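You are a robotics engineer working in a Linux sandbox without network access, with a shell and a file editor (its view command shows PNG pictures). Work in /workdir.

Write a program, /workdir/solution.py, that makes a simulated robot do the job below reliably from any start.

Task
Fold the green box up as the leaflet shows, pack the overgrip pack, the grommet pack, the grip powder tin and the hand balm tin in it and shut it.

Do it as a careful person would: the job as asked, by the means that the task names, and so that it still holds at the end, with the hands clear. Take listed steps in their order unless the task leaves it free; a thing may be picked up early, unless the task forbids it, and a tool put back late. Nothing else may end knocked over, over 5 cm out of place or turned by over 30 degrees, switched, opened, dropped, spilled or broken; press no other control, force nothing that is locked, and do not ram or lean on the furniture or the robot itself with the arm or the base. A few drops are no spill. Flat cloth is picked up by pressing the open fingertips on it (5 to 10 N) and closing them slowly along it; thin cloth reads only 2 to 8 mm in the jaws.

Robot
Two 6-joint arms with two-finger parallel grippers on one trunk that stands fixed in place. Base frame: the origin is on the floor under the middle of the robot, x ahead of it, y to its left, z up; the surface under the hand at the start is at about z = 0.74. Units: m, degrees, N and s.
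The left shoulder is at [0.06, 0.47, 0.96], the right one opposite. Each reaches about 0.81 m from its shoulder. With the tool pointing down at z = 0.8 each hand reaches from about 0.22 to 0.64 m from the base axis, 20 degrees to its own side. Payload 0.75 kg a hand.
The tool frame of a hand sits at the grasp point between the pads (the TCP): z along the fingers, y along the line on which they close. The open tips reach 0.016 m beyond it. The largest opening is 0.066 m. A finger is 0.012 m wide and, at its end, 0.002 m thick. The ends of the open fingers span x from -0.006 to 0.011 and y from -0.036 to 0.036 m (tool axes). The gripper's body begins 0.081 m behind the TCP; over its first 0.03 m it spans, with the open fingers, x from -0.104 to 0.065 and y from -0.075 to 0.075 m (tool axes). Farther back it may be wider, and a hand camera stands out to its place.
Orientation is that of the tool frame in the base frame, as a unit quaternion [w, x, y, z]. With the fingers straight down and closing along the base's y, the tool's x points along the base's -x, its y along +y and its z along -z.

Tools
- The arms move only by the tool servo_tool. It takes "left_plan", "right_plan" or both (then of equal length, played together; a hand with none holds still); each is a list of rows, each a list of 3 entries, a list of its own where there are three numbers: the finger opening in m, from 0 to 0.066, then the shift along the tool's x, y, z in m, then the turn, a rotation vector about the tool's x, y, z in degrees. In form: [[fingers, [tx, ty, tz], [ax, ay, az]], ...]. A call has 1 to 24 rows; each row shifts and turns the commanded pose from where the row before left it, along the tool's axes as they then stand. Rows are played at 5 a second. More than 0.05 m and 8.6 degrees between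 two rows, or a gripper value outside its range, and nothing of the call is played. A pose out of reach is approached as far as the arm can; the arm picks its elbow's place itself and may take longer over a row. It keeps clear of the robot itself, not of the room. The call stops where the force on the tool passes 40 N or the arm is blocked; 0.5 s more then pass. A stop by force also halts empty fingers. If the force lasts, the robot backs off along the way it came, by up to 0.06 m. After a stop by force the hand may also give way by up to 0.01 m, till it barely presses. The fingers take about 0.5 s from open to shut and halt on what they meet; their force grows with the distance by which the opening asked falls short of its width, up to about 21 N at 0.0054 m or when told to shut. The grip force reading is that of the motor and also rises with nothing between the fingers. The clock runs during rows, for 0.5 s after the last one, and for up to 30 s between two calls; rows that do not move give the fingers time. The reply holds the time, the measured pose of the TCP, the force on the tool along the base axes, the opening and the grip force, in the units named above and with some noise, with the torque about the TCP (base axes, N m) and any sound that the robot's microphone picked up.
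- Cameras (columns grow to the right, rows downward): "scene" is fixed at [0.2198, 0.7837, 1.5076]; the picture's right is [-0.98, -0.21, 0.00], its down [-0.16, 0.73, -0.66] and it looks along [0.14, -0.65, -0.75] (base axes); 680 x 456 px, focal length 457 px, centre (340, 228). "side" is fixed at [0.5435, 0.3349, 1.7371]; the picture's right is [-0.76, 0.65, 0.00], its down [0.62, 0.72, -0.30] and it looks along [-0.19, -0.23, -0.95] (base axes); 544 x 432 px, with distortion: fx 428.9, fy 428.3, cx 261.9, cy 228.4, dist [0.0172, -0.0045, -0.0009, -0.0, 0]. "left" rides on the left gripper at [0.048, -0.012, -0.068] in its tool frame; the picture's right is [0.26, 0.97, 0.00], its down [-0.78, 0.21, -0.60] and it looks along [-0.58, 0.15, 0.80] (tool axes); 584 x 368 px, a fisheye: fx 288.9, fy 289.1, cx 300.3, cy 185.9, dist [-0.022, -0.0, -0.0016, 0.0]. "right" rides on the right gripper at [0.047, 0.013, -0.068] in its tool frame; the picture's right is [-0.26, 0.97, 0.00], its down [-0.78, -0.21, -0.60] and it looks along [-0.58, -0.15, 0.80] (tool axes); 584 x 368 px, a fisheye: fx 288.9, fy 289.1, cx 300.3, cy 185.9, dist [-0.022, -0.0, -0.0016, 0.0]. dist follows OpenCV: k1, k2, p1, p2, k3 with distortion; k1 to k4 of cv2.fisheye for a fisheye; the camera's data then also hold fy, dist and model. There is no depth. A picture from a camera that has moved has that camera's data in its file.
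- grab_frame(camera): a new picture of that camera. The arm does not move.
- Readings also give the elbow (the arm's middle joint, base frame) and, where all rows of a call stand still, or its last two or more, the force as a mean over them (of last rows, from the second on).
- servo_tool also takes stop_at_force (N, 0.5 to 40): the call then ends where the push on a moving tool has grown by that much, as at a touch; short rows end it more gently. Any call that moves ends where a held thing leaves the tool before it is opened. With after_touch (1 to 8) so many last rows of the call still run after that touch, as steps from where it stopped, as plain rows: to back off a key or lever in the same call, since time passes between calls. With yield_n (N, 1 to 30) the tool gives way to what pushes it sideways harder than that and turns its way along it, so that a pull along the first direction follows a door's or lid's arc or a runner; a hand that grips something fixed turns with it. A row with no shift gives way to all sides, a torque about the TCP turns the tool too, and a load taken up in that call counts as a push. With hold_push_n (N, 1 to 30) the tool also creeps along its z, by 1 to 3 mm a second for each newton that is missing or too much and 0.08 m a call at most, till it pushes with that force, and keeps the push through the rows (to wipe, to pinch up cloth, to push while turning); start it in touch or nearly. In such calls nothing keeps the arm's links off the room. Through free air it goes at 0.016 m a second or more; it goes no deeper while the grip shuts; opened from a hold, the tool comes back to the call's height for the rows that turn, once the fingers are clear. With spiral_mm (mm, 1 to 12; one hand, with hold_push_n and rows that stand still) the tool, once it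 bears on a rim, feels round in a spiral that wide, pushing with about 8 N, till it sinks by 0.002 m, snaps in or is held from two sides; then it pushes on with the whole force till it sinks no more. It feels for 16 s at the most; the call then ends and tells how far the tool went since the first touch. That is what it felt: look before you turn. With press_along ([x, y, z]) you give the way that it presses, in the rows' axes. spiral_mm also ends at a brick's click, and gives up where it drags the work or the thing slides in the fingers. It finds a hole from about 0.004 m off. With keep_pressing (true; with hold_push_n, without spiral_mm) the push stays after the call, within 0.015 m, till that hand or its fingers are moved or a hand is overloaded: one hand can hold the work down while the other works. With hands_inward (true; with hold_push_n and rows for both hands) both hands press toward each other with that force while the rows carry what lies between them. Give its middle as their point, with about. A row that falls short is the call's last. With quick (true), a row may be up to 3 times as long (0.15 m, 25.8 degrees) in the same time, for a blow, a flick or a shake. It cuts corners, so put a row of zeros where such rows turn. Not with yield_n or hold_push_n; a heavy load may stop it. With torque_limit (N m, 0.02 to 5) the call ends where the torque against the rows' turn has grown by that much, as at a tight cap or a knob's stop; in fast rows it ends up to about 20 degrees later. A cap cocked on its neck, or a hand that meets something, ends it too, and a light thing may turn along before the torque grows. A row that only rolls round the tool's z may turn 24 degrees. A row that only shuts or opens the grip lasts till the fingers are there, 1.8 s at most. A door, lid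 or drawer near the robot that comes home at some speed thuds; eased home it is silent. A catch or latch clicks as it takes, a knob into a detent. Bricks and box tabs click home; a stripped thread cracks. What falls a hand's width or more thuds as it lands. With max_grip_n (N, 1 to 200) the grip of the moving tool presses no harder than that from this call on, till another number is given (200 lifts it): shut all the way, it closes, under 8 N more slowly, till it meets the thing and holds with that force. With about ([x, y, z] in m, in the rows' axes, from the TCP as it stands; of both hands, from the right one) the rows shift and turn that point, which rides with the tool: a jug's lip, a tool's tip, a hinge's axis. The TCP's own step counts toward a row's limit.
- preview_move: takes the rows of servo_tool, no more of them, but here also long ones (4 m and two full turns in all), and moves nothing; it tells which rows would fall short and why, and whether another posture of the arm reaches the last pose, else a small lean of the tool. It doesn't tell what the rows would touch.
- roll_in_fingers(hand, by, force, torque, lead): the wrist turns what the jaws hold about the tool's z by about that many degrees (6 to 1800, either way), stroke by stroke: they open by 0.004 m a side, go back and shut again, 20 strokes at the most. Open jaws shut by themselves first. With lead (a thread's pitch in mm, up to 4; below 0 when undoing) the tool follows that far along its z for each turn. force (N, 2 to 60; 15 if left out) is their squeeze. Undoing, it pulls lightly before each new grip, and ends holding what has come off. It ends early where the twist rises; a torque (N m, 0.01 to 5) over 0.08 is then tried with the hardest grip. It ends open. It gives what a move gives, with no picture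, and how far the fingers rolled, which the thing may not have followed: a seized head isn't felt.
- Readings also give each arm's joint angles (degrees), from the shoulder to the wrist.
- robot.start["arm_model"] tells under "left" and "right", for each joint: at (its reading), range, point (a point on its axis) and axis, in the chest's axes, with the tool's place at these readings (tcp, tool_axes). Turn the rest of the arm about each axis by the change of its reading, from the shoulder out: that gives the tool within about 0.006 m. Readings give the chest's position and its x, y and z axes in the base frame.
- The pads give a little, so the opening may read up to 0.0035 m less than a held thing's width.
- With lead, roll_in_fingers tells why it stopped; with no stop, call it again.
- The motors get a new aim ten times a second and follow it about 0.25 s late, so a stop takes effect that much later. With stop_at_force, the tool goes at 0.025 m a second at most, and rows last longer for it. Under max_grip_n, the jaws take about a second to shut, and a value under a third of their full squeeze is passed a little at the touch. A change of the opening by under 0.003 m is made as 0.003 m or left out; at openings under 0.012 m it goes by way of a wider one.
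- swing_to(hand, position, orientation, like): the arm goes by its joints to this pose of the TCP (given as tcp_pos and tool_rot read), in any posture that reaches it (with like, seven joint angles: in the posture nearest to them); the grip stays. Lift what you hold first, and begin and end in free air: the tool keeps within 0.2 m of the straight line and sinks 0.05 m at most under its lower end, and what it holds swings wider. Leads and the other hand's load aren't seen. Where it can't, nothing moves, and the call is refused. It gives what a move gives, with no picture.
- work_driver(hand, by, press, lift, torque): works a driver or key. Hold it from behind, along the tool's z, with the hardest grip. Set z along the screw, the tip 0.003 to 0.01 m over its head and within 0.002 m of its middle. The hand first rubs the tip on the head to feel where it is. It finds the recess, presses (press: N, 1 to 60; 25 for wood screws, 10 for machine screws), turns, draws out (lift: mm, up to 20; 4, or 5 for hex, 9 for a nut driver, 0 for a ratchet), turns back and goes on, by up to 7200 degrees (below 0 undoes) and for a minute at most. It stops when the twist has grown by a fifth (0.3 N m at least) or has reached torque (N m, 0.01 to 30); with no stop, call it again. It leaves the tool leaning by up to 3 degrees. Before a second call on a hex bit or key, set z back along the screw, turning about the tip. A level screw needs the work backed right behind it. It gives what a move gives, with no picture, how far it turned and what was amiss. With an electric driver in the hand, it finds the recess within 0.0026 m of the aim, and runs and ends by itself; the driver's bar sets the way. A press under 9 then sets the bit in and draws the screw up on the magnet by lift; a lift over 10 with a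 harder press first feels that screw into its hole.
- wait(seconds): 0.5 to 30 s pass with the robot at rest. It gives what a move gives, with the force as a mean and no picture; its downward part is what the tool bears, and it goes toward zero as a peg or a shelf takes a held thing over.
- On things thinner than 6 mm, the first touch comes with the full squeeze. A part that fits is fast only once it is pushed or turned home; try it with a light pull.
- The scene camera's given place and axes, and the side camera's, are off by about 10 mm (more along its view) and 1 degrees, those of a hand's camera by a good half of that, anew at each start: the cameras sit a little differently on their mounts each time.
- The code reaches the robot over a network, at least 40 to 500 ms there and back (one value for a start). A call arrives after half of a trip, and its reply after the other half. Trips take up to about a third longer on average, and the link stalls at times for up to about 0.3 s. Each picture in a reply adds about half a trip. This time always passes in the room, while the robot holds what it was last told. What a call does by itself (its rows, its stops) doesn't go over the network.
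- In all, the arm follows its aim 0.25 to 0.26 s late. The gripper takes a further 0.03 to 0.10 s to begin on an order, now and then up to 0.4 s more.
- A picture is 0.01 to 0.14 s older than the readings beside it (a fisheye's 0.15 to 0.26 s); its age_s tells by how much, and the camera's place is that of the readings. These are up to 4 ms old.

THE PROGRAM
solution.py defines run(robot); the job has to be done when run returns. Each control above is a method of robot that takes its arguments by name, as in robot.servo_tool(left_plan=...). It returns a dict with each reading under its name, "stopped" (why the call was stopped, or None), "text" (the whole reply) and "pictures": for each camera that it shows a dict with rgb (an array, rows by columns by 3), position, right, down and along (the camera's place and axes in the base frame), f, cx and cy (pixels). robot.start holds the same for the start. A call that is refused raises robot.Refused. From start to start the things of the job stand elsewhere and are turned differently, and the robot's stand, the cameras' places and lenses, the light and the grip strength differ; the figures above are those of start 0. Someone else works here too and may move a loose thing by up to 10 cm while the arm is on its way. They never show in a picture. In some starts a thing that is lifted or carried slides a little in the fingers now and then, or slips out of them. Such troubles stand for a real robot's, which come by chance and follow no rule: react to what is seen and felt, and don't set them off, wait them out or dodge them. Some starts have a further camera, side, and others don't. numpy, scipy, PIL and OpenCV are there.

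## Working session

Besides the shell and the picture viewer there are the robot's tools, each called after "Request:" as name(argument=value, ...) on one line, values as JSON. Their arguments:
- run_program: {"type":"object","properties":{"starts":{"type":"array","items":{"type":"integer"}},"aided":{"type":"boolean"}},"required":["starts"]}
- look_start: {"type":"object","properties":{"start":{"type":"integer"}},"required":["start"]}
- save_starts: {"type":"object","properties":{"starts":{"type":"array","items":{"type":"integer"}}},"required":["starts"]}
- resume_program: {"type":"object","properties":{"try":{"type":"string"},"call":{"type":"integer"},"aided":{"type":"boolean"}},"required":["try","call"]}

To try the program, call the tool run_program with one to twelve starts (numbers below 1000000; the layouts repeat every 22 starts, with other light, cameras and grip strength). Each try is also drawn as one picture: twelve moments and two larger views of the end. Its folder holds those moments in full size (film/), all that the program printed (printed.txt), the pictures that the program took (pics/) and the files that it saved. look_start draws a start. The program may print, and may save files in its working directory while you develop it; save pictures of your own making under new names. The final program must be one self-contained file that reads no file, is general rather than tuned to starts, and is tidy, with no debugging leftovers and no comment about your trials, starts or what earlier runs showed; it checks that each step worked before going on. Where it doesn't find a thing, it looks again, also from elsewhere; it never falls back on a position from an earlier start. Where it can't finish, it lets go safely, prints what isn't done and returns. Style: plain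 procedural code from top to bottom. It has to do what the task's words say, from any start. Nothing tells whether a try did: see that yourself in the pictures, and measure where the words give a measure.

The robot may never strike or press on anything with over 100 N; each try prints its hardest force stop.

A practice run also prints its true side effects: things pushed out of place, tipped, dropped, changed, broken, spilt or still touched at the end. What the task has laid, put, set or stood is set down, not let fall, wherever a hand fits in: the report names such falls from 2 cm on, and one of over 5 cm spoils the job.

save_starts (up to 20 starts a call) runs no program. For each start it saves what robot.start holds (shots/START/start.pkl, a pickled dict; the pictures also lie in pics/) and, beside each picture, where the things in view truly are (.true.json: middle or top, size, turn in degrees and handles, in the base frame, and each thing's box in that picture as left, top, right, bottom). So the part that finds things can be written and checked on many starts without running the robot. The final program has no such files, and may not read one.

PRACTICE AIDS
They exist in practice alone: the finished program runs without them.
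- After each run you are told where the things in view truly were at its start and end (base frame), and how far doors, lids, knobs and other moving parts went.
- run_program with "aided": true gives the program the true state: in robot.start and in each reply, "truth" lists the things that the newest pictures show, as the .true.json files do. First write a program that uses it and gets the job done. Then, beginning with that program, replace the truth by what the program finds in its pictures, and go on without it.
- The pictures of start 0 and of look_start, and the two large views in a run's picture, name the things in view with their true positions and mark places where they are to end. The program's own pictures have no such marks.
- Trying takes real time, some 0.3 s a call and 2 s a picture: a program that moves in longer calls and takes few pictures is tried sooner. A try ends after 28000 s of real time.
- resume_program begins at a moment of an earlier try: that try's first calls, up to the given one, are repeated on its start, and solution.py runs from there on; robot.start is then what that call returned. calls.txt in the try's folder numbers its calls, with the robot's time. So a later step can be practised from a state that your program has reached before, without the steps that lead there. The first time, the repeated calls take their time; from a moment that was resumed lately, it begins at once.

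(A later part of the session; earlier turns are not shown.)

```bash
cd /workdir && cat src/a_geom.py src/b_arm.py src/c_box.py
```

```text
import cv2
import numpy as np
from scipy.ndimage import gaussian_filter1d

X, Y, Z = np.eye(3)
TABLE = 0.74
HANDS = ("left", "right")
OPEN = 0.066
DOWN = np.diag([-1.0, 1.0, -1.0])

# What the program knows at the moment: readings, commands and estimates.
S = {}


# ---------------------------------------------------------------- geometry

def turn(vector):
    """Rotation matrix of a rotation vector in degrees."""
    return cv2.Rodrigues(np.radians(np.asarray(vector, float)))[0]


def turn_of(R):
    """Rotation vector, in degrees, of a rotation matrix."""
    skew = np.array([R[2, 1] - R[1, 2], R[0, 2] - R[2, 0], R[1, 0] - R[0, 1]]) / 2
    if np.trace(R) > 2.999999:
        return np.degrees(skew)
    return np.degrees(cv2.Rodrigues(R)[0].ravel())


def unit(v):
    v = np.asarray(v, float)
    return v / (np.linalg.norm(v, axis=-1, keepdims=True) + 1e-12)


def sin(angle):
    return np.sin(np.radians(angle))


def cos(angle):
    return np.cos(np.radians(angle))


def atan(y, x):
    return np.degrees(np.arctan2(y, x))


def wrap(angle, period=360.0):
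    return (angle + period / 2) % period - period / 2


def given_pose(pic):
    """The camera's place and axes as the picture states them."""
    u, _, vt = np.linalg.svd(np.array([pic["right"], pic["down"], pic["along"]], float).T)
    return np.array(pic["position"], float), u @ vt


def project(pic, pose, points):
    """Pixels at which a camera at this pose sees the points."""
    x, y, z = np.moveaxis((np.asarray(points) - pose[0]) @ pose[1], -1, 0)
    k = pic.get("dist")
    if pic.get("model") == "fisheye":
        r = np.hypot(x, y) + 1e-12
        t = np.arctan2(r, z)
        t2 = np.minimum(t, 1.5) ** 2
        scale = t * (1 + t2 * (k[0] + t2 * (k[1] + t2 * (k[2] + t2 * k[3])))) / r
        u, v = x * scale, y * scale
    else:
        u, v = x / np.maximum(z, 1e-4), y / np.maximum(z, 1e-4)
        if k is not None:
            r2 = np.minimum(u * u + v * v, 2.0)
            scale = 1 + r2 * (k[0] + r2 * (k[1] + r2 * k[4]))
            du = 2 * k[2] * u * v + k[3] * (r2 + 2 * u * u)
            dv = 2 * k[3] * u * v + k[2] * (r2 + 2 * v * v)
            u, v = u * scale + du * (r2 < 2), v * scale + dv * (r2 < 2)
    return np.stack([pic["cx"] + pic["f"] * u, pic["cy"] + pic.get("fy", pic["f"]) * v], -1)


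def sample(image, pixels):
    """The image's values at a grid of pixel positions; black outside it."""
    at = np.clip(pixels, -9, 9999).astype(np.float32)
    return cv2.remap(image.astype(np.float32), at[..., 0], at[..., 1], cv2.INTER_LINEAR)


# ---------------------------------------------------------------- the arms

SHOULDER = {"left": np.array([0.06, 0.47, 0.96]), "right": np.array([0.06, -0.47, 0.96])}
UPPER, FORE, WRIST, CRANK = 0.3058, 0.300, 0.1997, 11.22
TIP = np.array([0.004, 0.0, 0.0153])          # middle of the shut fingers' end, tool axes
STICK = np.array([0.17, 0.28, 0.42, 0.1, 0.155, 0.165])    # degrees a joint trails by friction
RUB = np.array([0.0, 0.092, 0.0, 0.0, 0.0, 0.0])           # and more, per N m of weight
SAG = np.array([0.0, 0.16, 0.089, 0.67, 0.36, 0.0])        # degrees per N m of weight
GIVE = np.array([0.37, 0.24, 0.19, 0.5, 0.43, 1.5])         # degrees per N m of push


def joint_frames(q):
    """Elbow and wrist (from the shoulder), the joints' axes, and the tool's axes."""
    waist = turn(Z * q[0])
    fore = waist @ turn(Y * (q[1] + q[2]))
    roll = fore @ turn(Z * q[3])
    R = roll @ turn(Y * q[4]) @ turn(Z * q[5])
    elbow = waist @ [sin(q[1] + CRANK), 0, cos(q[1] + CRANK)] * UPPER
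    axes = np.array([Z, waist[:, 1], waist[:, 1], fore[:, 2], roll[:, 1], R[:, 2]])
    return elbow, elbow + fore[:, 2] * FORE, axes, R


def forward(hand, q):
    _, wrist, _, R = joint_frames(q)
    return SHOULDER[hand] + wrist + R[:, 2] * WRIST, R


def inverse(hand, p, R):
    """Joint angles for a tool pose; beyond reach the elbow's angle runs out of its range."""
    wrist = p - WRIST * R[:, 2] - SHOULDER[hand]
    span = np.linalg.norm(wrist)
    d = min(span, UPPER + FORE - 1e-4)
    heading, slope = atan(wrist[1], wrist[0]), atan(np.hypot(*wrist[:2]), wrist[2])
    a = np.degrees(np.arccos((UPPER ** 2 + d * d - FORE ** 2) / (2 * UPPER * d)))
    b = np.degrees(np.arccos((FORE ** 2 + d * d - UPPER ** 2) / (2 * FORE * d)))
    W = (turn(Z * heading) @ turn(Y * (slope + b))).T @ R
    return np.array([heading, slope - a - CRANK, a + b + CRANK - 1000 * (span - d),
                     atan(W[1, 2], W[0, 2]), atan(np.hypot(*W[:2, 2]), W[2, 2]), atan(W[2, 1], -W[2, 0])])


def jacobian(q):
    """Tool shift (m) and turn (degrees) for one degree of each joint."""
    elbow, wrist, axes, R = joint_frames(q)
    levers = wrist + R[:, 2] * WRIST - np.array([0 * Z, 0 * Z, elbow, wrist, wrist, wrist])
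    return np.vstack([np.radians(np.cross(axes, levers).T), axes.T])


def weight_on(q):
    """Rough torque of the arm's own weight on each joint."""
    elbow, wrist, axes, R = joint_frames(q)
    hand = 0.85 * R @ [-0.01, 0, 0.085]
    fore = hand + 1.27 * (wrist - elbow)
    whole = fore + 2.13 * elbow
    return (np.cross([whole, whole, fore, hand, hand, hand], -9.81 * Z) * axes).sum(1)


def true_pose(hand, q, x=None):
    """Where the tool really is at these joint readings, by the calibration."""
    c = (S["x"] if x is None else x)[PART[hand]]
    p, R = forward(hand, q + c[:6] + c[6:12] * weight_on(q))
    stand = turn(c[15:18])
    return SHOULDER[hand] + stand @ (p - SHOULDER[hand]) + c[12:15], stand @ R


def joints_for(hand, p, R):
    """The joint readings at which the tool really is at this pose."""
    c = S["x"][PART[hand]]
    stand = turn(c[15:18])
    q = inverse(hand, SHOULDER[hand] + stand.T @ (p - c[12:15] - SHOULDER[hand]), stand.T @ R)
    return q - c[:6] - c[6:12] * weight_on(q)


def room(hand, aim):
    """Degrees by which an aim stays inside the comfortable range of the joints."""
    tip, axes, _, push = aim
    q = joints_for(hand, tip - axes @ TIP, axes)
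    q = q + GIVE * np.degrees(jacobian(q)[:3].T @ push)
    return min(68 - q[1], q[2] - 23, 170 - q[2], q[4] - 8, 121 - q[4], 110 - abs(q[3]), 168 - abs(q[5]))


def take_readings(reply):
    S["reply"] = reply
    for hand, side in zip(HANDS, (-1, 1)):
        q = np.delete(reply[hand + "_joint angles"], 2) * np.array([side, 1, 1, side, 1, side])
        J = jacobian(q)[:3] * 400
        miss = (reply[hand + "_tcp_pos"] - forward(hand, q)[0]) * 400
        S[hand]["q"] = q + np.linalg.solve(J.T @ J + np.eye(6), J.T @ miss)
        S[hand]["opening"] = reply[hand + "_opening"]


def tip_pose(hand):
    """Measured place of the fingers' end, and the tool's axes."""
    p, R = true_pose(hand, S[hand]["q"])
    return p + R @ TIP, R


def restart_command(hand, rise, doubt):
    """Take the measured pose, raised a little, as the commanded one."""
    arm = S[hand]
    p, R = forward(hand, arm["q"])
    arm["command"] = (p + rise * Z, R)
    arm["doubt"] = np.diag([doubt] * 3 + [100 * doubt] * 3) ** 2
    arm["aim"] = (*tip_pose(hand), arm["aim"][2] if "aim" in arm else OPEN, np.zeros(3))
    arm["aim_q"] = arm["q"]
    arm["lead"] = np.zeros(6)


def trim_command(hand):
    """Learn from a free move where the commanded pose really stands."""
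    arm = S[hand]
    J = jacobian(arm["q"])
    noise = J @ np.diag([0.05, 0.08, 0.08, 0.1, 0.1, 0.1]) ** 2 @ J.T + np.diag([7e-4] * 3 + [0.2] * 3) ** 2
    doubt = arm["doubt"] + np.diag([2e-4] * 3 + [0.02] * 3) ** 2
    (p, R), (p0, R0) = forward(hand, arm["q"]), forward(hand, arm["aim_q"])
    miss = np.r_[p - p0, turn_of(R @ R0.T)]
    noise *= max(1.0, miss @ np.linalg.solve(doubt + noise, miss) / 12)
    gain = doubt @ np.linalg.inv(doubt + noise)
    shift = gain @ miss
    arm["doubt"] = doubt - gain @ doubt
    arm["command"] = (arm["command"][0] + shift[:3], turn(shift[3:]) @ arm["command"][1])


def swing(hand, tip, axes):
    """Swing an arm through free air to a pose, after which its command is known exactly."""
    p = np.asarray(tip) - axes @ TIP
    spin = turn_of(axes)
    half = np.linalg.norm(spin) / 2
    take_readings(S["robot"].swing_to(hand=hand, position=p.tolist(), orientation=[cos(half), *unit(spin) * sin(half)]))
    restart_command(hand, 0.0, 0.0005)
    S[hand]["command"] = (p, turn(spin))


def between(a, b, t):
    """The aim (tip, axes, opening, push) a part t of the way from a to b."""
    return (a[0] + t * (b[0] - a[0]), a[1] @ turn(t * turn_of(a[1].T @ b[1])),
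            a[2] + t * (b[2] - a[2]), a[3] + t * (b[3] - a[3]))


def row_for(hand, aim):
    """The servo row that takes the hand to an aim, ahead of friction, sag and the wanted push."""
    arm = S[hand]
    tip, axes, opening, push = aim
    q = joints_for(hand, tip - axes @ TIP, axes)
    torque = np.degrees(jacobian(q)[:3].T @ push)
    growth = np.degrees(jacobian(q)[:3].T @ (push - arm["aim"][3]))
    arm["lead"] = np.clip(arm["lead"] + (q - arm["aim_q"] + GIVE * growth) / 0.08, -1, 1)
    weight = weight_on(q) + [0, 1.2, 0, 0, 0, 0]
    p, R = forward(hand, q + (STICK + RUB * weight) * arm["lead"] - SAG * weight + GIVE * torque)
    p0, R0 = arm["command"]
    shift, spin = R0.T @ (p - p0), turn_of(R0.T @ R)
    shift /= max(1.0, np.linalg.norm(shift) / 0.049)
    spin /= max(1.0, np.linalg.norm(spin) / 8.5)
    arm.update(command=(p0 + R0 @ shift, R0 @ turn(spin)), aim=aim, aim_q=q)
    return [float(np.clip(opening, 0, OPEN)), shift.tolist(), spin.tolist()]


def play(tracks, free=True, **options):
    """Take the hands through their aims, one a row."""
    for hand, track in tracks.items():
        if min(room(hand, aim) for aim in track) < -3:
            raise RuntimeError(f"the {hand} hand does not reach")
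    count = max(map(len, tracks.values()))
    for first in range(0, count, 24):
        rows = range(first, min(count, first + 24))
        plans = {hand + "_plan": [row_for(hand, track[min(i, len(track) - 1)]) for i in rows]
                 for hand, track in tracks.items()}
        take_readings(S["robot"].servo_tool(**plans, **options))
        if S["reply"]["stopped"] or "out of reach" in S["reply"]["text"]:
            for hand in tracks:
                restart_command(hand, 0.0, 0.008)
            return False
    if free:
        for hand in tracks:
            trim_command(hand)
    return True


def track_through(hand, aims, step):
    """Rows' aims along straight lines through the given ones; what an aim leaves out stays."""
    last, track = S[hand]["aim"], []
    for aim in aims:
        aim = tuple(old if new is None else np.asarray(new, float)
                    for old, new in zip(last, (*aim, None, None, None)))
        count = int(max(np.linalg.norm(aim[0] - last[0]) / step,
                        np.linalg.norm(turn_of(last[1].T @ aim[1])) / 7)) + 1
        track += [between(last, aim, (i + 1) / count) for i in range(count)]
        last = aim
    return track


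def move(hand, *aims, step=0.025, free=True, **options):
    """Move one hand through aims: (tip, axes, opening, push)."""
    track = track_through(hand, aims, step)
    return play({hand: track + track[-1:]}, free, **options)


# ---------------------------------------------------------------- the box

# The flat blank in mm: x across it, y from the front wall to the lid, the floor's middle at 0.
# A panel: its parent, a point on its crease, the crease's axis, and its outline (anticlockwise).
def both_sides(half):
    return half + [(-x, y) for x, y in half[::-1]]


def mirrored(outline, sx, sy):
    return [(sx * x, sy * y) for x, y in outline[::sx * sy]]


SIDE = [(86.5, -73.3), (139.7, -73.3), (139.7, 73.3), (86.5, 73.3)]
EAR = [(137.8, 73.3), (137.8, 113), (128.3, 133.2), (89.5, 133.2), (89.5, 73.3)]
WING = [(82.5, 135.7), (94, 139.6), (104.4, 148.6), (112.9, 159.4), (120.3, 171.8), (127.2, 186),
        (127.2, 249), (82.5, 266.2)]
PANELS = {
    "floor": (None, (0, 0), Z, both_sides([(86.5, -76.5), (86.5, 76.5)])),
    "front wall": ("floor", (0, -76.5), -X, both_sides([(86, -129.5), (86, -76.5)])),
    "wall top": ("front wall", (0, -129.5), -X, both_sides([(83.7, -136.3), (83.7, -129.5)])),
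    "inner wall": ("wall top", (0, -136.3), -X, both_sides([(81, -188.3), (83.7, -136.3)])),
    "back wall": ("floor", (0, 76.5), X, both_sides([(86, 76.5), (86, 129.4)])),
    "lid": ("back wall", (0, 129.4), X, both_sides([(82.5, 129.4), (82.5, 272.5)])),
    "lid flap": ("lid", (0, 272.5), X, both_sides([(77.4, 272.5), (65.7, 317.6)])),
}
for flank, sx in (("left", -1), ("right", 1)):
    PANELS[flank + " side"] = ("floor", (86.5 * sx, 0), -sx * Y, mirrored(SIDE, sx, 1))
    PANELS[flank + " front ear"] = (flank + " side", (0, -73.3), -X, mirrored(EAR, sx, -1))
    PANELS[flank + " back ear"] = (flank + " side", (0, 73.3), X, mirrored(EAR, sx, 1))
    PANELS[flank + " lid wing"] = ("lid", (82.5 * sx, 0), -sx * Y, mirrored(WING, sx, 1))
CREASES = list(PANELS)[1:]
CARD = 0.003

# The estimate S["x"], with covariance S["P"]: the box's x, y and heading, its creases' angles, for
# each arm its joints' offsets and give, its stand and its camera's mount, and the fixed cameras.
PART = {"box": slice(0, 3), "creases": slice(3, 17), "left": slice(17, 41), "right": slice(41, 65),
        "scene": slice(65, 71), "side": slice(71, 77), "jitter": slice(77, 83)}
INDEX = {name: 3 + i for i, name in enumerate(CREASES)}
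ARM_DOUBT = ([1.5] * 6 + [1e-4, 0.04, 0.08, 0.3, 0.3, 1e-4] + [0.004] * 3 + [0.4] * 3
             + [0.005] * 3 + [0.4] * 3)
CAMERA_DOUBT = [0.012] * 3 + [1.0] * 3
JITTER = [0.0005] * 3 + [0.1] * 3


def box_axes():
    return turn(Z * S["x"][2])


def at(x, y, z):
    """Base-frame place of a point given in mm in the box's axes, z from the table."""
    return np.r_[S["x"][:2], TABLE] + box_axes() @ [x, y, z] / 1000


def in_box(point):
    return (np.asarray(point) - at(0, 0, 0)) @ box_axes() * 1000


def angle(crease):
    return S["x"][INDEX[crease]]


def panel_frames(x):
    """For each panel the (origin, axes) that take points of the flat blank to the base frame."""
    frames = {"floor": (np.array([x[0], x[1], TABLE + CARD / 2]), turn(Z * x[2]))}
    for name in CREASES:
        parent, point, axis, _ = PANELS[name]
        origin, R = frames[parent]
        pivot = np.r_[point, 0] / 1000
        folded = R @ turn(axis * x[INDEX[name]])
        frames[name] = (origin + R @ pivot - folded @ pivot, folded)
    return frames


def loosen(index, doubt, value=None):
    """Admit that parts of the estimate may have changed."""
    index = np.arange(len(S["x"]))[index]
    S["P"][index, index] += np.square(doubt)
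    if value is not None:
        S["x"][index] = value
```

```bash
cd /workdir && cat src/d_see.py src/e_util.py src/f_fold.py
```

```text
# ---------------------------------------------------------------- seeing

def rim_points():
    """Points along the panels' cut edges: panel's number, place in the flat blank, outward way."""
    rims = []
    for number, (name, (_, _, _, outline)) in enumerate(PANELS.items()):
        corners = np.array(outline, float)
        for a, b in zip(corners, np.roll(corners, -1, 0)):
            length = np.linalg.norm(b - a)
            out = np.array([b[1] - a[1], a[0] - b[0]]) / length
            for t in np.linspace(3 / length, 1 - 3 / length, int(length / 4)):
                p = a + t * (b - a)
                if name == "inner wall" and out[1] < -0.9 and 28 < abs(p[0]) < 68:
                    if not 34 < abs(p[0]) < 62:
                        continue
                    p = p + 3 * out
                beyond = tuple(p + 0.5 * out)
                if all(cv2.pointPolygonTest(np.float32(o), beyond, False) < 0 for _, _, _, o in PANELS.values()):
                    rims.append((number, np.r_[p, 0] / 1000, np.r_[out, 0]))
    return [np.array(column) for column in zip(*rims)]


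RIM_PANEL, RIM_AT, RIM_OUT = rim_points()


def mount(hand, x):
    """The hand camera's place and axes in the tool frame."""
    p, R = S[hand]["mount"]
    c = x[PART[hand]]
    return p + c[18:21], turn(c[21:24]) @ R


def camera_pose(pic, x=None):
    x = S["x"] if x is None else x
    name = pic["name"]
    if name in HANDS:
        (p, R), (mp, mR) = true_pose(name, pic["q"][name], x), mount(name, x)
        p, R, c = p + R @ mp, R @ mR, x[PART["jitter"]]
    else:
        (p, R), c = given_pose(pic), x[PART[name]]
    return p + c[:3], turn(c[3:]) @ R


def tagged(pic, name):
    return dict(pic, name=name, q={hand: S[hand]["q"] for hand in HANDS},
                opening={hand: S[hand]["opening"] for hand in HANDS})


def picture(name):
    if name in HANDS:
        take_readings(S["robot"].wait(seconds=0.5))
    return tagged(S["robot"].grab_frame(camera=name)["pictures"][name], name)


def greenness(rgb):
    return (rgb[..., 1] - np.maximum(rgb[..., 0], rgb[..., 2] * 0.95)) / (rgb[..., 1] + rgb[..., 0] + 10.0)


def cross_cuts(pic, pose, points, along, out, reach):
    """Colours across edges, every half pixel from inside out, and pixels moved per metre of the point."""
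    uv = project(pic, pose, points)
    slopes = np.stack([project(pic, pose, points + 1e-5 * e) - uv for e in np.eye(3)], -1) / 1e-5
    normal = unit(np.einsum("nij,nj->ni", slopes, along))[:, ::-1] * [1, -1]
    normal *= np.where(np.einsum("ni,nij,nj->n", normal, slopes, out) < 0, -1, 1)[:, None]
    steps = np.arange(-reach - 5, reach + 5.1, 0.5)
    colours = sample(pic["rgb"], uv[:, None] + normal[:, None] * steps[:, None])
    return colours, np.einsum("ni,nij->nj", normal, slopes)


def strongest(rise, allowed, least):
    """Offset, in pixels, of the best allowed peak in each cut, and whether there is one."""
    middle = rise.shape[1] // 2
    offsets = (np.arange(rise.shape[1]) - middle) / 2
    before, after = np.roll(rise, 1, 1), np.roll(rise, -1, 1)
    peaks = allowed & (rise >= before) & (rise >= after) & (rise > least) & (abs(offsets) <= offsets[-1] - 5)
    best = (np.arange(len(rise)), (rise * peaks / (1 + 2 * (offsets / offsets[-1]) ** 2)).argmax(1))
    fine = 0.25 * (before - after)[best] / ((before - 2 * rise + after)[best] - 1e-9)
    return offsets[best[1]] + fine, peaks[best]


def finger_edges(pic, x, reach):
    """Misses between the fingers' modelled and seen outlines, and their slopes by the estimate."""
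    hand = pic["name"]
    half = pic["opening"][hand] * 500
    lines = []
    for side in (-1, 1):
        for start, way, lengths, out in (
                ((-0.8, half - 0.1, 15.3), (-0.365, 0.101, -1), np.arange(2, 56, 3), -X),
                ((8.8, half + 2.4, 15.3), (0.201, 0.428, -1), np.arange(3, 46, 3), X),
                ((-0.8, half - 0.1, 15.3), (1, 0, 0), np.arange(2, 8.1, 1.5), Z)):
            start, way = np.array(start) * [1, side, 1], np.array(way) * [1, side, 1]
            lines += [((start + s * way) / 1000, way, out) for s in lengths]
    points, along, out = map(np.array, zip(*lines))
    pose = mount(hand, x)
    colours, pull = cross_cuts(pic, pose, points, along, out, reach)
    light = colours[..., 1]
    allowed = (np.roll(light, 8, 1) < 80) & (np.roll(light, -8, 1) > 65)
    miss, found = strongest(gaussian_filter1d(light, 1.5, axis=1, order=1), allowed, 3)
    H = np.zeros((len(points), len(x)))
    H[:, PART[hand]][:, 18:] = -np.c_[pull, np.radians(np.cross(points - pose[0], pull))]
    return miss[found], H[found]


def camera_slopes(pic, x):
    """Shift and turn of the camera for a change in each part of the estimate."""
    p, R = camera_pose(pic, x)
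    slopes = np.zeros((6, len(x)))
    for i in np.r_[PART[pic["name"]], PART["jitter"]]:
        p1, R1 = camera_pose(pic, x + 1e-4 * (np.arange(len(x)) == i))
        slopes[:, i] = np.r_[p1 - p, turn_of(R1 @ R.T)] / 1e-4
    return slopes


def box_edges(pic, x, reach):
    """Misses between the card's modelled and seen edges, and their slopes by the estimate."""
    pose, frames = camera_pose(pic, x), panel_frames(x)
    origins, axes = (np.array([frames[name][i] for name in PANELS])[RIM_PANEL] for i in (0, 1))
    points = origins + np.einsum("nij,nj->ni", axes, RIM_AT)
    out = np.einsum("nij,nj->ni", axes, RIM_OUT)
    sight = unit(pose[0] - points)
    face = axes[:, :, 2] * np.sign((axes[:, :, 2] * sight).sum(1))[:, None]
    points = points - face * CARD / 2 * np.sign((out * sight).sum(1))[:, None]
    colours, pull = cross_cuts(pic, pose, points, np.cross(out, face), out, reach)
    green = greenness(colours)
    allowed = (np.roll(green, 9, 1) > 0.07) & (np.roll(green, -7, 1) < 0.02) & (np.roll(colours[..., 0], -7, 1) > 80)
    miss, found = strongest(gaussian_filter1d(colours[..., 0], 1.5, axis=1, order=1), allowed, 2)
    found &= ~((abs(abs(RIM_AT[:, 0]) - 0.087) < 0.004) & (abs(RIM_AT[:, 1]) < 0.14))
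    H = -np.c_[pull, np.radians(np.cross(points - pose[0], pull))] @ pic["slopes"]
    H[:, :2] = pull[:, :2]
    for number, name in enumerate(PANELS):
        on = RIM_PANEL == number
        while name:
            parent, point, axis, _ = PANELS[name]
            origin, R = frames[name]
            swing = np.cross(R @ axis, points[on] - origin - R @ np.r_[point, 0] / 1000)
            H[on, INDEX.get(name, 2)] = np.radians((swing * pull[on]).sum(1))
            name = parent
    return miss[found], H[found]


def fit(pic, edges, reaches):
    """Correct the estimate so that modelled edges fall on seen ones; returns how many then do."""
    jitter = PART["jitter"]
    S["P"][jitter], S["P"][:, jitter] = 0, 0
    loosen(jitter, JITTER, 0)
    pic["slopes"] = camera_slopes(pic, S["x"])
    root = np.linalg.cholesky(S["P"])
    u = np.zeros(len(root))
    for reach in reaches:
        miss, H = edges(pic, S["x"] + root @ u, reach)
        H = H @ root
        wanted = miss + H @ u
        for width in (reach, reach / 2, reach / 4, reach / 5, reach / 5):
            weight = 1 / (1 + ((wanted - H @ u) / width) ** 2) / max(1, reach / 5) ** 2
            knowledge = np.eye(len(u)) + H.T @ (H * weight[:, None])
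            u = np.linalg.solve(knowledge, H.T @ (weight * wanted))
    S["x"] = S["x"] + root @ u
    S["P"] = root @ np.linalg.solve(knowledge, root.T)
    return int((abs(wanted - H @ u) < 1.2).sum()), len(miss)


def find_blank(pics):
    """Rough place and heading of the flat blank, from pictures laid onto the table."""
    cell = 0.005
    gx, gy = np.meshgrid(np.arange(-0.2, 1.1, cell), np.arange(-0.9, 1.0, cell))
    votes = np.zeros(gx.shape, np.float32)
    for pic in pics:
        rgb = sample(pic["rgb"], project(pic, camera_pose(pic), np.stack([gx, gy, 0 * gx + TABLE], -1)))
        votes += (greenness(rgb) > 0.07) * 1.0 - ((greenness(rgb) < 0.02) & (rgb[..., 0] > 110))
    best = (0, None)
    for heading in range(-180, 180, 3):
        stencil = np.zeros((141, 141), np.float32)
        for _, _, _, outline in PANELS.values():
            corners = np.array(outline) / 1000 / cell @ turn(Z * heading)[:2, :2].T + 70
            cv2.fillPoly(stencil, [np.int32(corners.round())], 1.0)
        _, score, _, (i, j) = cv2.minMaxLoc(cv2.matchTemplate(votes, stencil, cv2.TM_CCORR) / stencil.sum())
        if score > best[0]:
            best = (score, (gx[j + 70, i + 70], gy[j + 70, i + 70], heading))
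    return best


def begin(robot):
    S.clear()
    S.update(robot=robot, left={}, right={}, x=np.zeros(83))
    S["P"] = np.diag([0.03, 0.03, 5] + [0.05] * 14 + ARM_DOUBT * 2 + CAMERA_DOUBT * 2 + JITTER) ** 2
    S["fixed"] = [name for name in ("scene", "side") if name in robot.start["pictures"]]
    take_readings(robot.start)
    for hand in HANDS:
        (p, R), (cp, cR) = forward(hand, S[hand]["q"]), given_pose(robot.start["pictures"][hand])
        S[hand]["mount"] = (R.T @ (cp - p), R.T @ cR)
        restart_command(hand, 0.008, 0.008)


# ---------------------------------------------------------------- basic moves

def attitude(heading, pitch=0.0, roll=0.0, twist=0.0):
    """Tool axes: pointing down, then pitched towards a heading and rolled (fingertips to its left)."""
    return turn(Z * heading) @ turn(X * roll) @ turn(-Y * pitch) @ turn(Z * twist) @ DOWN


def bearing(hand, point):
    return atan(*(point - SHOULDER[hand])[1::-1])


def tool(lean_x, lean_y, twist=0.0):
    """Tool axes on the box: fingertips leaning towards its x and y, closing along its y but for the twist."""
    return box_axes() @ turn(X * lean_y) @ turn(-Y * lean_x) @ turn(Z * twist) @ DOWN


def finger(point, axes, side, gap, push=(0, 0, 0)):
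    """The aim that puts the inner edge of one fingertip (0: the middle between both) at a point of the box."""
    return at(*point) - side * axes[:, 1] * gap / 2000, axes, gap / 1000, box_axes() @ push


def easiest(hand, aim_at, choices, spare=2):
    """The first of the choices whose aim the hand reaches with ease, else the best."""
    return max(choices, key=lambda choice: min(room(hand, aim_at(choice)), spare))


def raised(aim, height, opening=None):
    return aim[0] + Z * height / 1000, aim[1], aim[2] if opening is None else opening / 1000, np.zeros(3)


def fly(hand, aim, height):
    """Rise to a height in mm over the table, cross to above the aim and come down to it."""
    here = S[hand]["aim"]
    up, over = (raised(a, max(0, height - in_box(a[0])[2])) for a in (here, aim))
    move(hand, up, over, step=0.035)
    move(hand, raised(aim, 0), step=0.02)


def pause(seconds):
    take_readings(S["robot"].wait(seconds=seconds))


def pin(x, y, force=20):
    """Press the card onto the table with the right hand's open fingertips."""
    heading = np.clip(bearing("right", at(x, y, 0)), S["x"][2] + 55, S["x"][2] + 90)

    def aim_at(choice):
        shift, pitch = choice
        return finger((x - shift, y, 3.7 + 6 * sin(pitch)), attitude(heading, pitch), 0, 66, -force * Z)

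    aim = aim_at(easiest("right", aim_at, [(shift, pitch) for shift in range(0, 80, 10) for pitch in (30, 20, 35, 40, 45)], 1))
    fly("right", raised(aim, 12), 45)
    move("right", raised(aim, 0), between(raised(aim, 0), aim, 0.5), aim, step=0.004, free=False)


def lift_off(hand, height=40):
    move(hand, raised(S[hand]["aim"], 3), raised(S[hand]["aim"], height), step=0.015)


def hook(hand, edge, out, hinge, axis, up_to, axes, force, height=60):
    """Catch a cut edge with one fingertip and swing it up about a crease, pressing on it end-on."""
    side = np.sign(axes[:, 1] @ box_axes() @ out)
    low = 0.3 + 2.4 * abs(axes[2, 1])
    edge, hinge = np.r_[edge, low], np.r_[hinge, low]
    fly(hand, finger(edge + 7 * out + 10 * Z, axes, side, 66), height)
    tell('over', hand)
    move(hand, finger(edge + 7 * out - Z, axes, side, 66), step=0.003, free=False)
    tell('down', hand)
    move(hand, finger(edge - Z, axes, side, 66), finger(edge - Z, axes, side, 66, -force * out), step=0.003, free=False)
    tell('hooked', hand)
    swings = [turn(axis * a) for a in np.linspace(0, up_to, 12)]
    move(hand, *[finger(hinge + R @ (edge - hinge), axes, side, 66, -force * R @ out) for R in swings], free=False)
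    tell('up', hand); shot('hook')
    pause(1.5)
    top = hinge + swings[-1] @ (edge - hinge)
    move(hand, finger(top + swings[-1] @ out * 4, axes, side, 66), finger(top + swings[-1] @ out * 16, axes, side, 66), step=0.006)


# ---------------------------------------------------------------- folding

FLANK = {-1: "left", 1: "right"}


def take_back_ear(sx):
    """Lift a back ear off the table and pinch it upright."""
    ear = FLANK[sx] + " back ear"
    hook("left", (116 * sx, 133.2), Y, (116 * sx, 73.3), X, 70, tool(0, -15), 5)
    look(); tell('ear'); assert angle(ear)>20
    lean = 0 if sx > 0 else 20
    R = tool(lean, 0)
    end = 73.3 + 60 * cos(angle(ear))
    move("left", finger((104 * sx, end + 10, 60), tool(lean, -15), 1, 66), finger((104 * sx, end + 5, 16), tool(lean, -15), 1, 66))
    move("left", finger((104 * sx, 110, 28), tool(lean, -10), 1, 52), finger((104 * sx, 96, 42), R, 1, 36),
         finger((104 * sx, 78, 42), R, 1, 10), finger((104 * sx, 73, 40), R, 0, 0), step=0.004, free=False)
    tell('pinched', 'left'); shot('pinched')


def drag(hand, pose):
    """Slide the box, held by one hand, to another place on the table."""
    tip, axes, opening, push = S[hand]["aim"]
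    grip, own, start, aims = in_box(tip), box_axes().T @ axes, S["x"][:3].copy(), []
    for t in np.linspace(0.2, 1, 5):
        S["x"][:3] = start + t * (pose - start)
        aims.append((at(*grip), box_axes() @ own, opening, push))
    move(hand, *aims, step=0.008, free=False)


def raise_side(sx):
    """Swing a side up by its pinched back ear."""
    hinge = np.array([86.5 * sx, 73, 1.5])
    lean = 0 if sx > 0 else 20
    grip = in_box(S["left"]["aim"][0] - S["left"]["aim"][1][:, 2] * 0.006) - hinge

    def aim_at(a, gap, force):
        axes = tool(lean + sx * min(a, 60 if sx > 0 else 50), 0)
        return finger(hinge + turn(-Y * sx * a) @ grip + axes[:, 2] @ box_axes() * 6, axes, 0, gap, -force * Z)

    for a0 in (0, 30, 60):
        move("left", *[aim_at(a, 0, 7) for a in np.linspace(a0, a0 + 31, 6)], free=False)
        tell(f'side {a0+31}', 'left')
    pause(5); shot('side')
    move("left", aim_at(91, 0, 0), aim_at(75, 0, 0), aim_at(60, 0, 0), aim_at(60, 60, 0), step=0.005, free=False)
    lift_off("left", 55)
```

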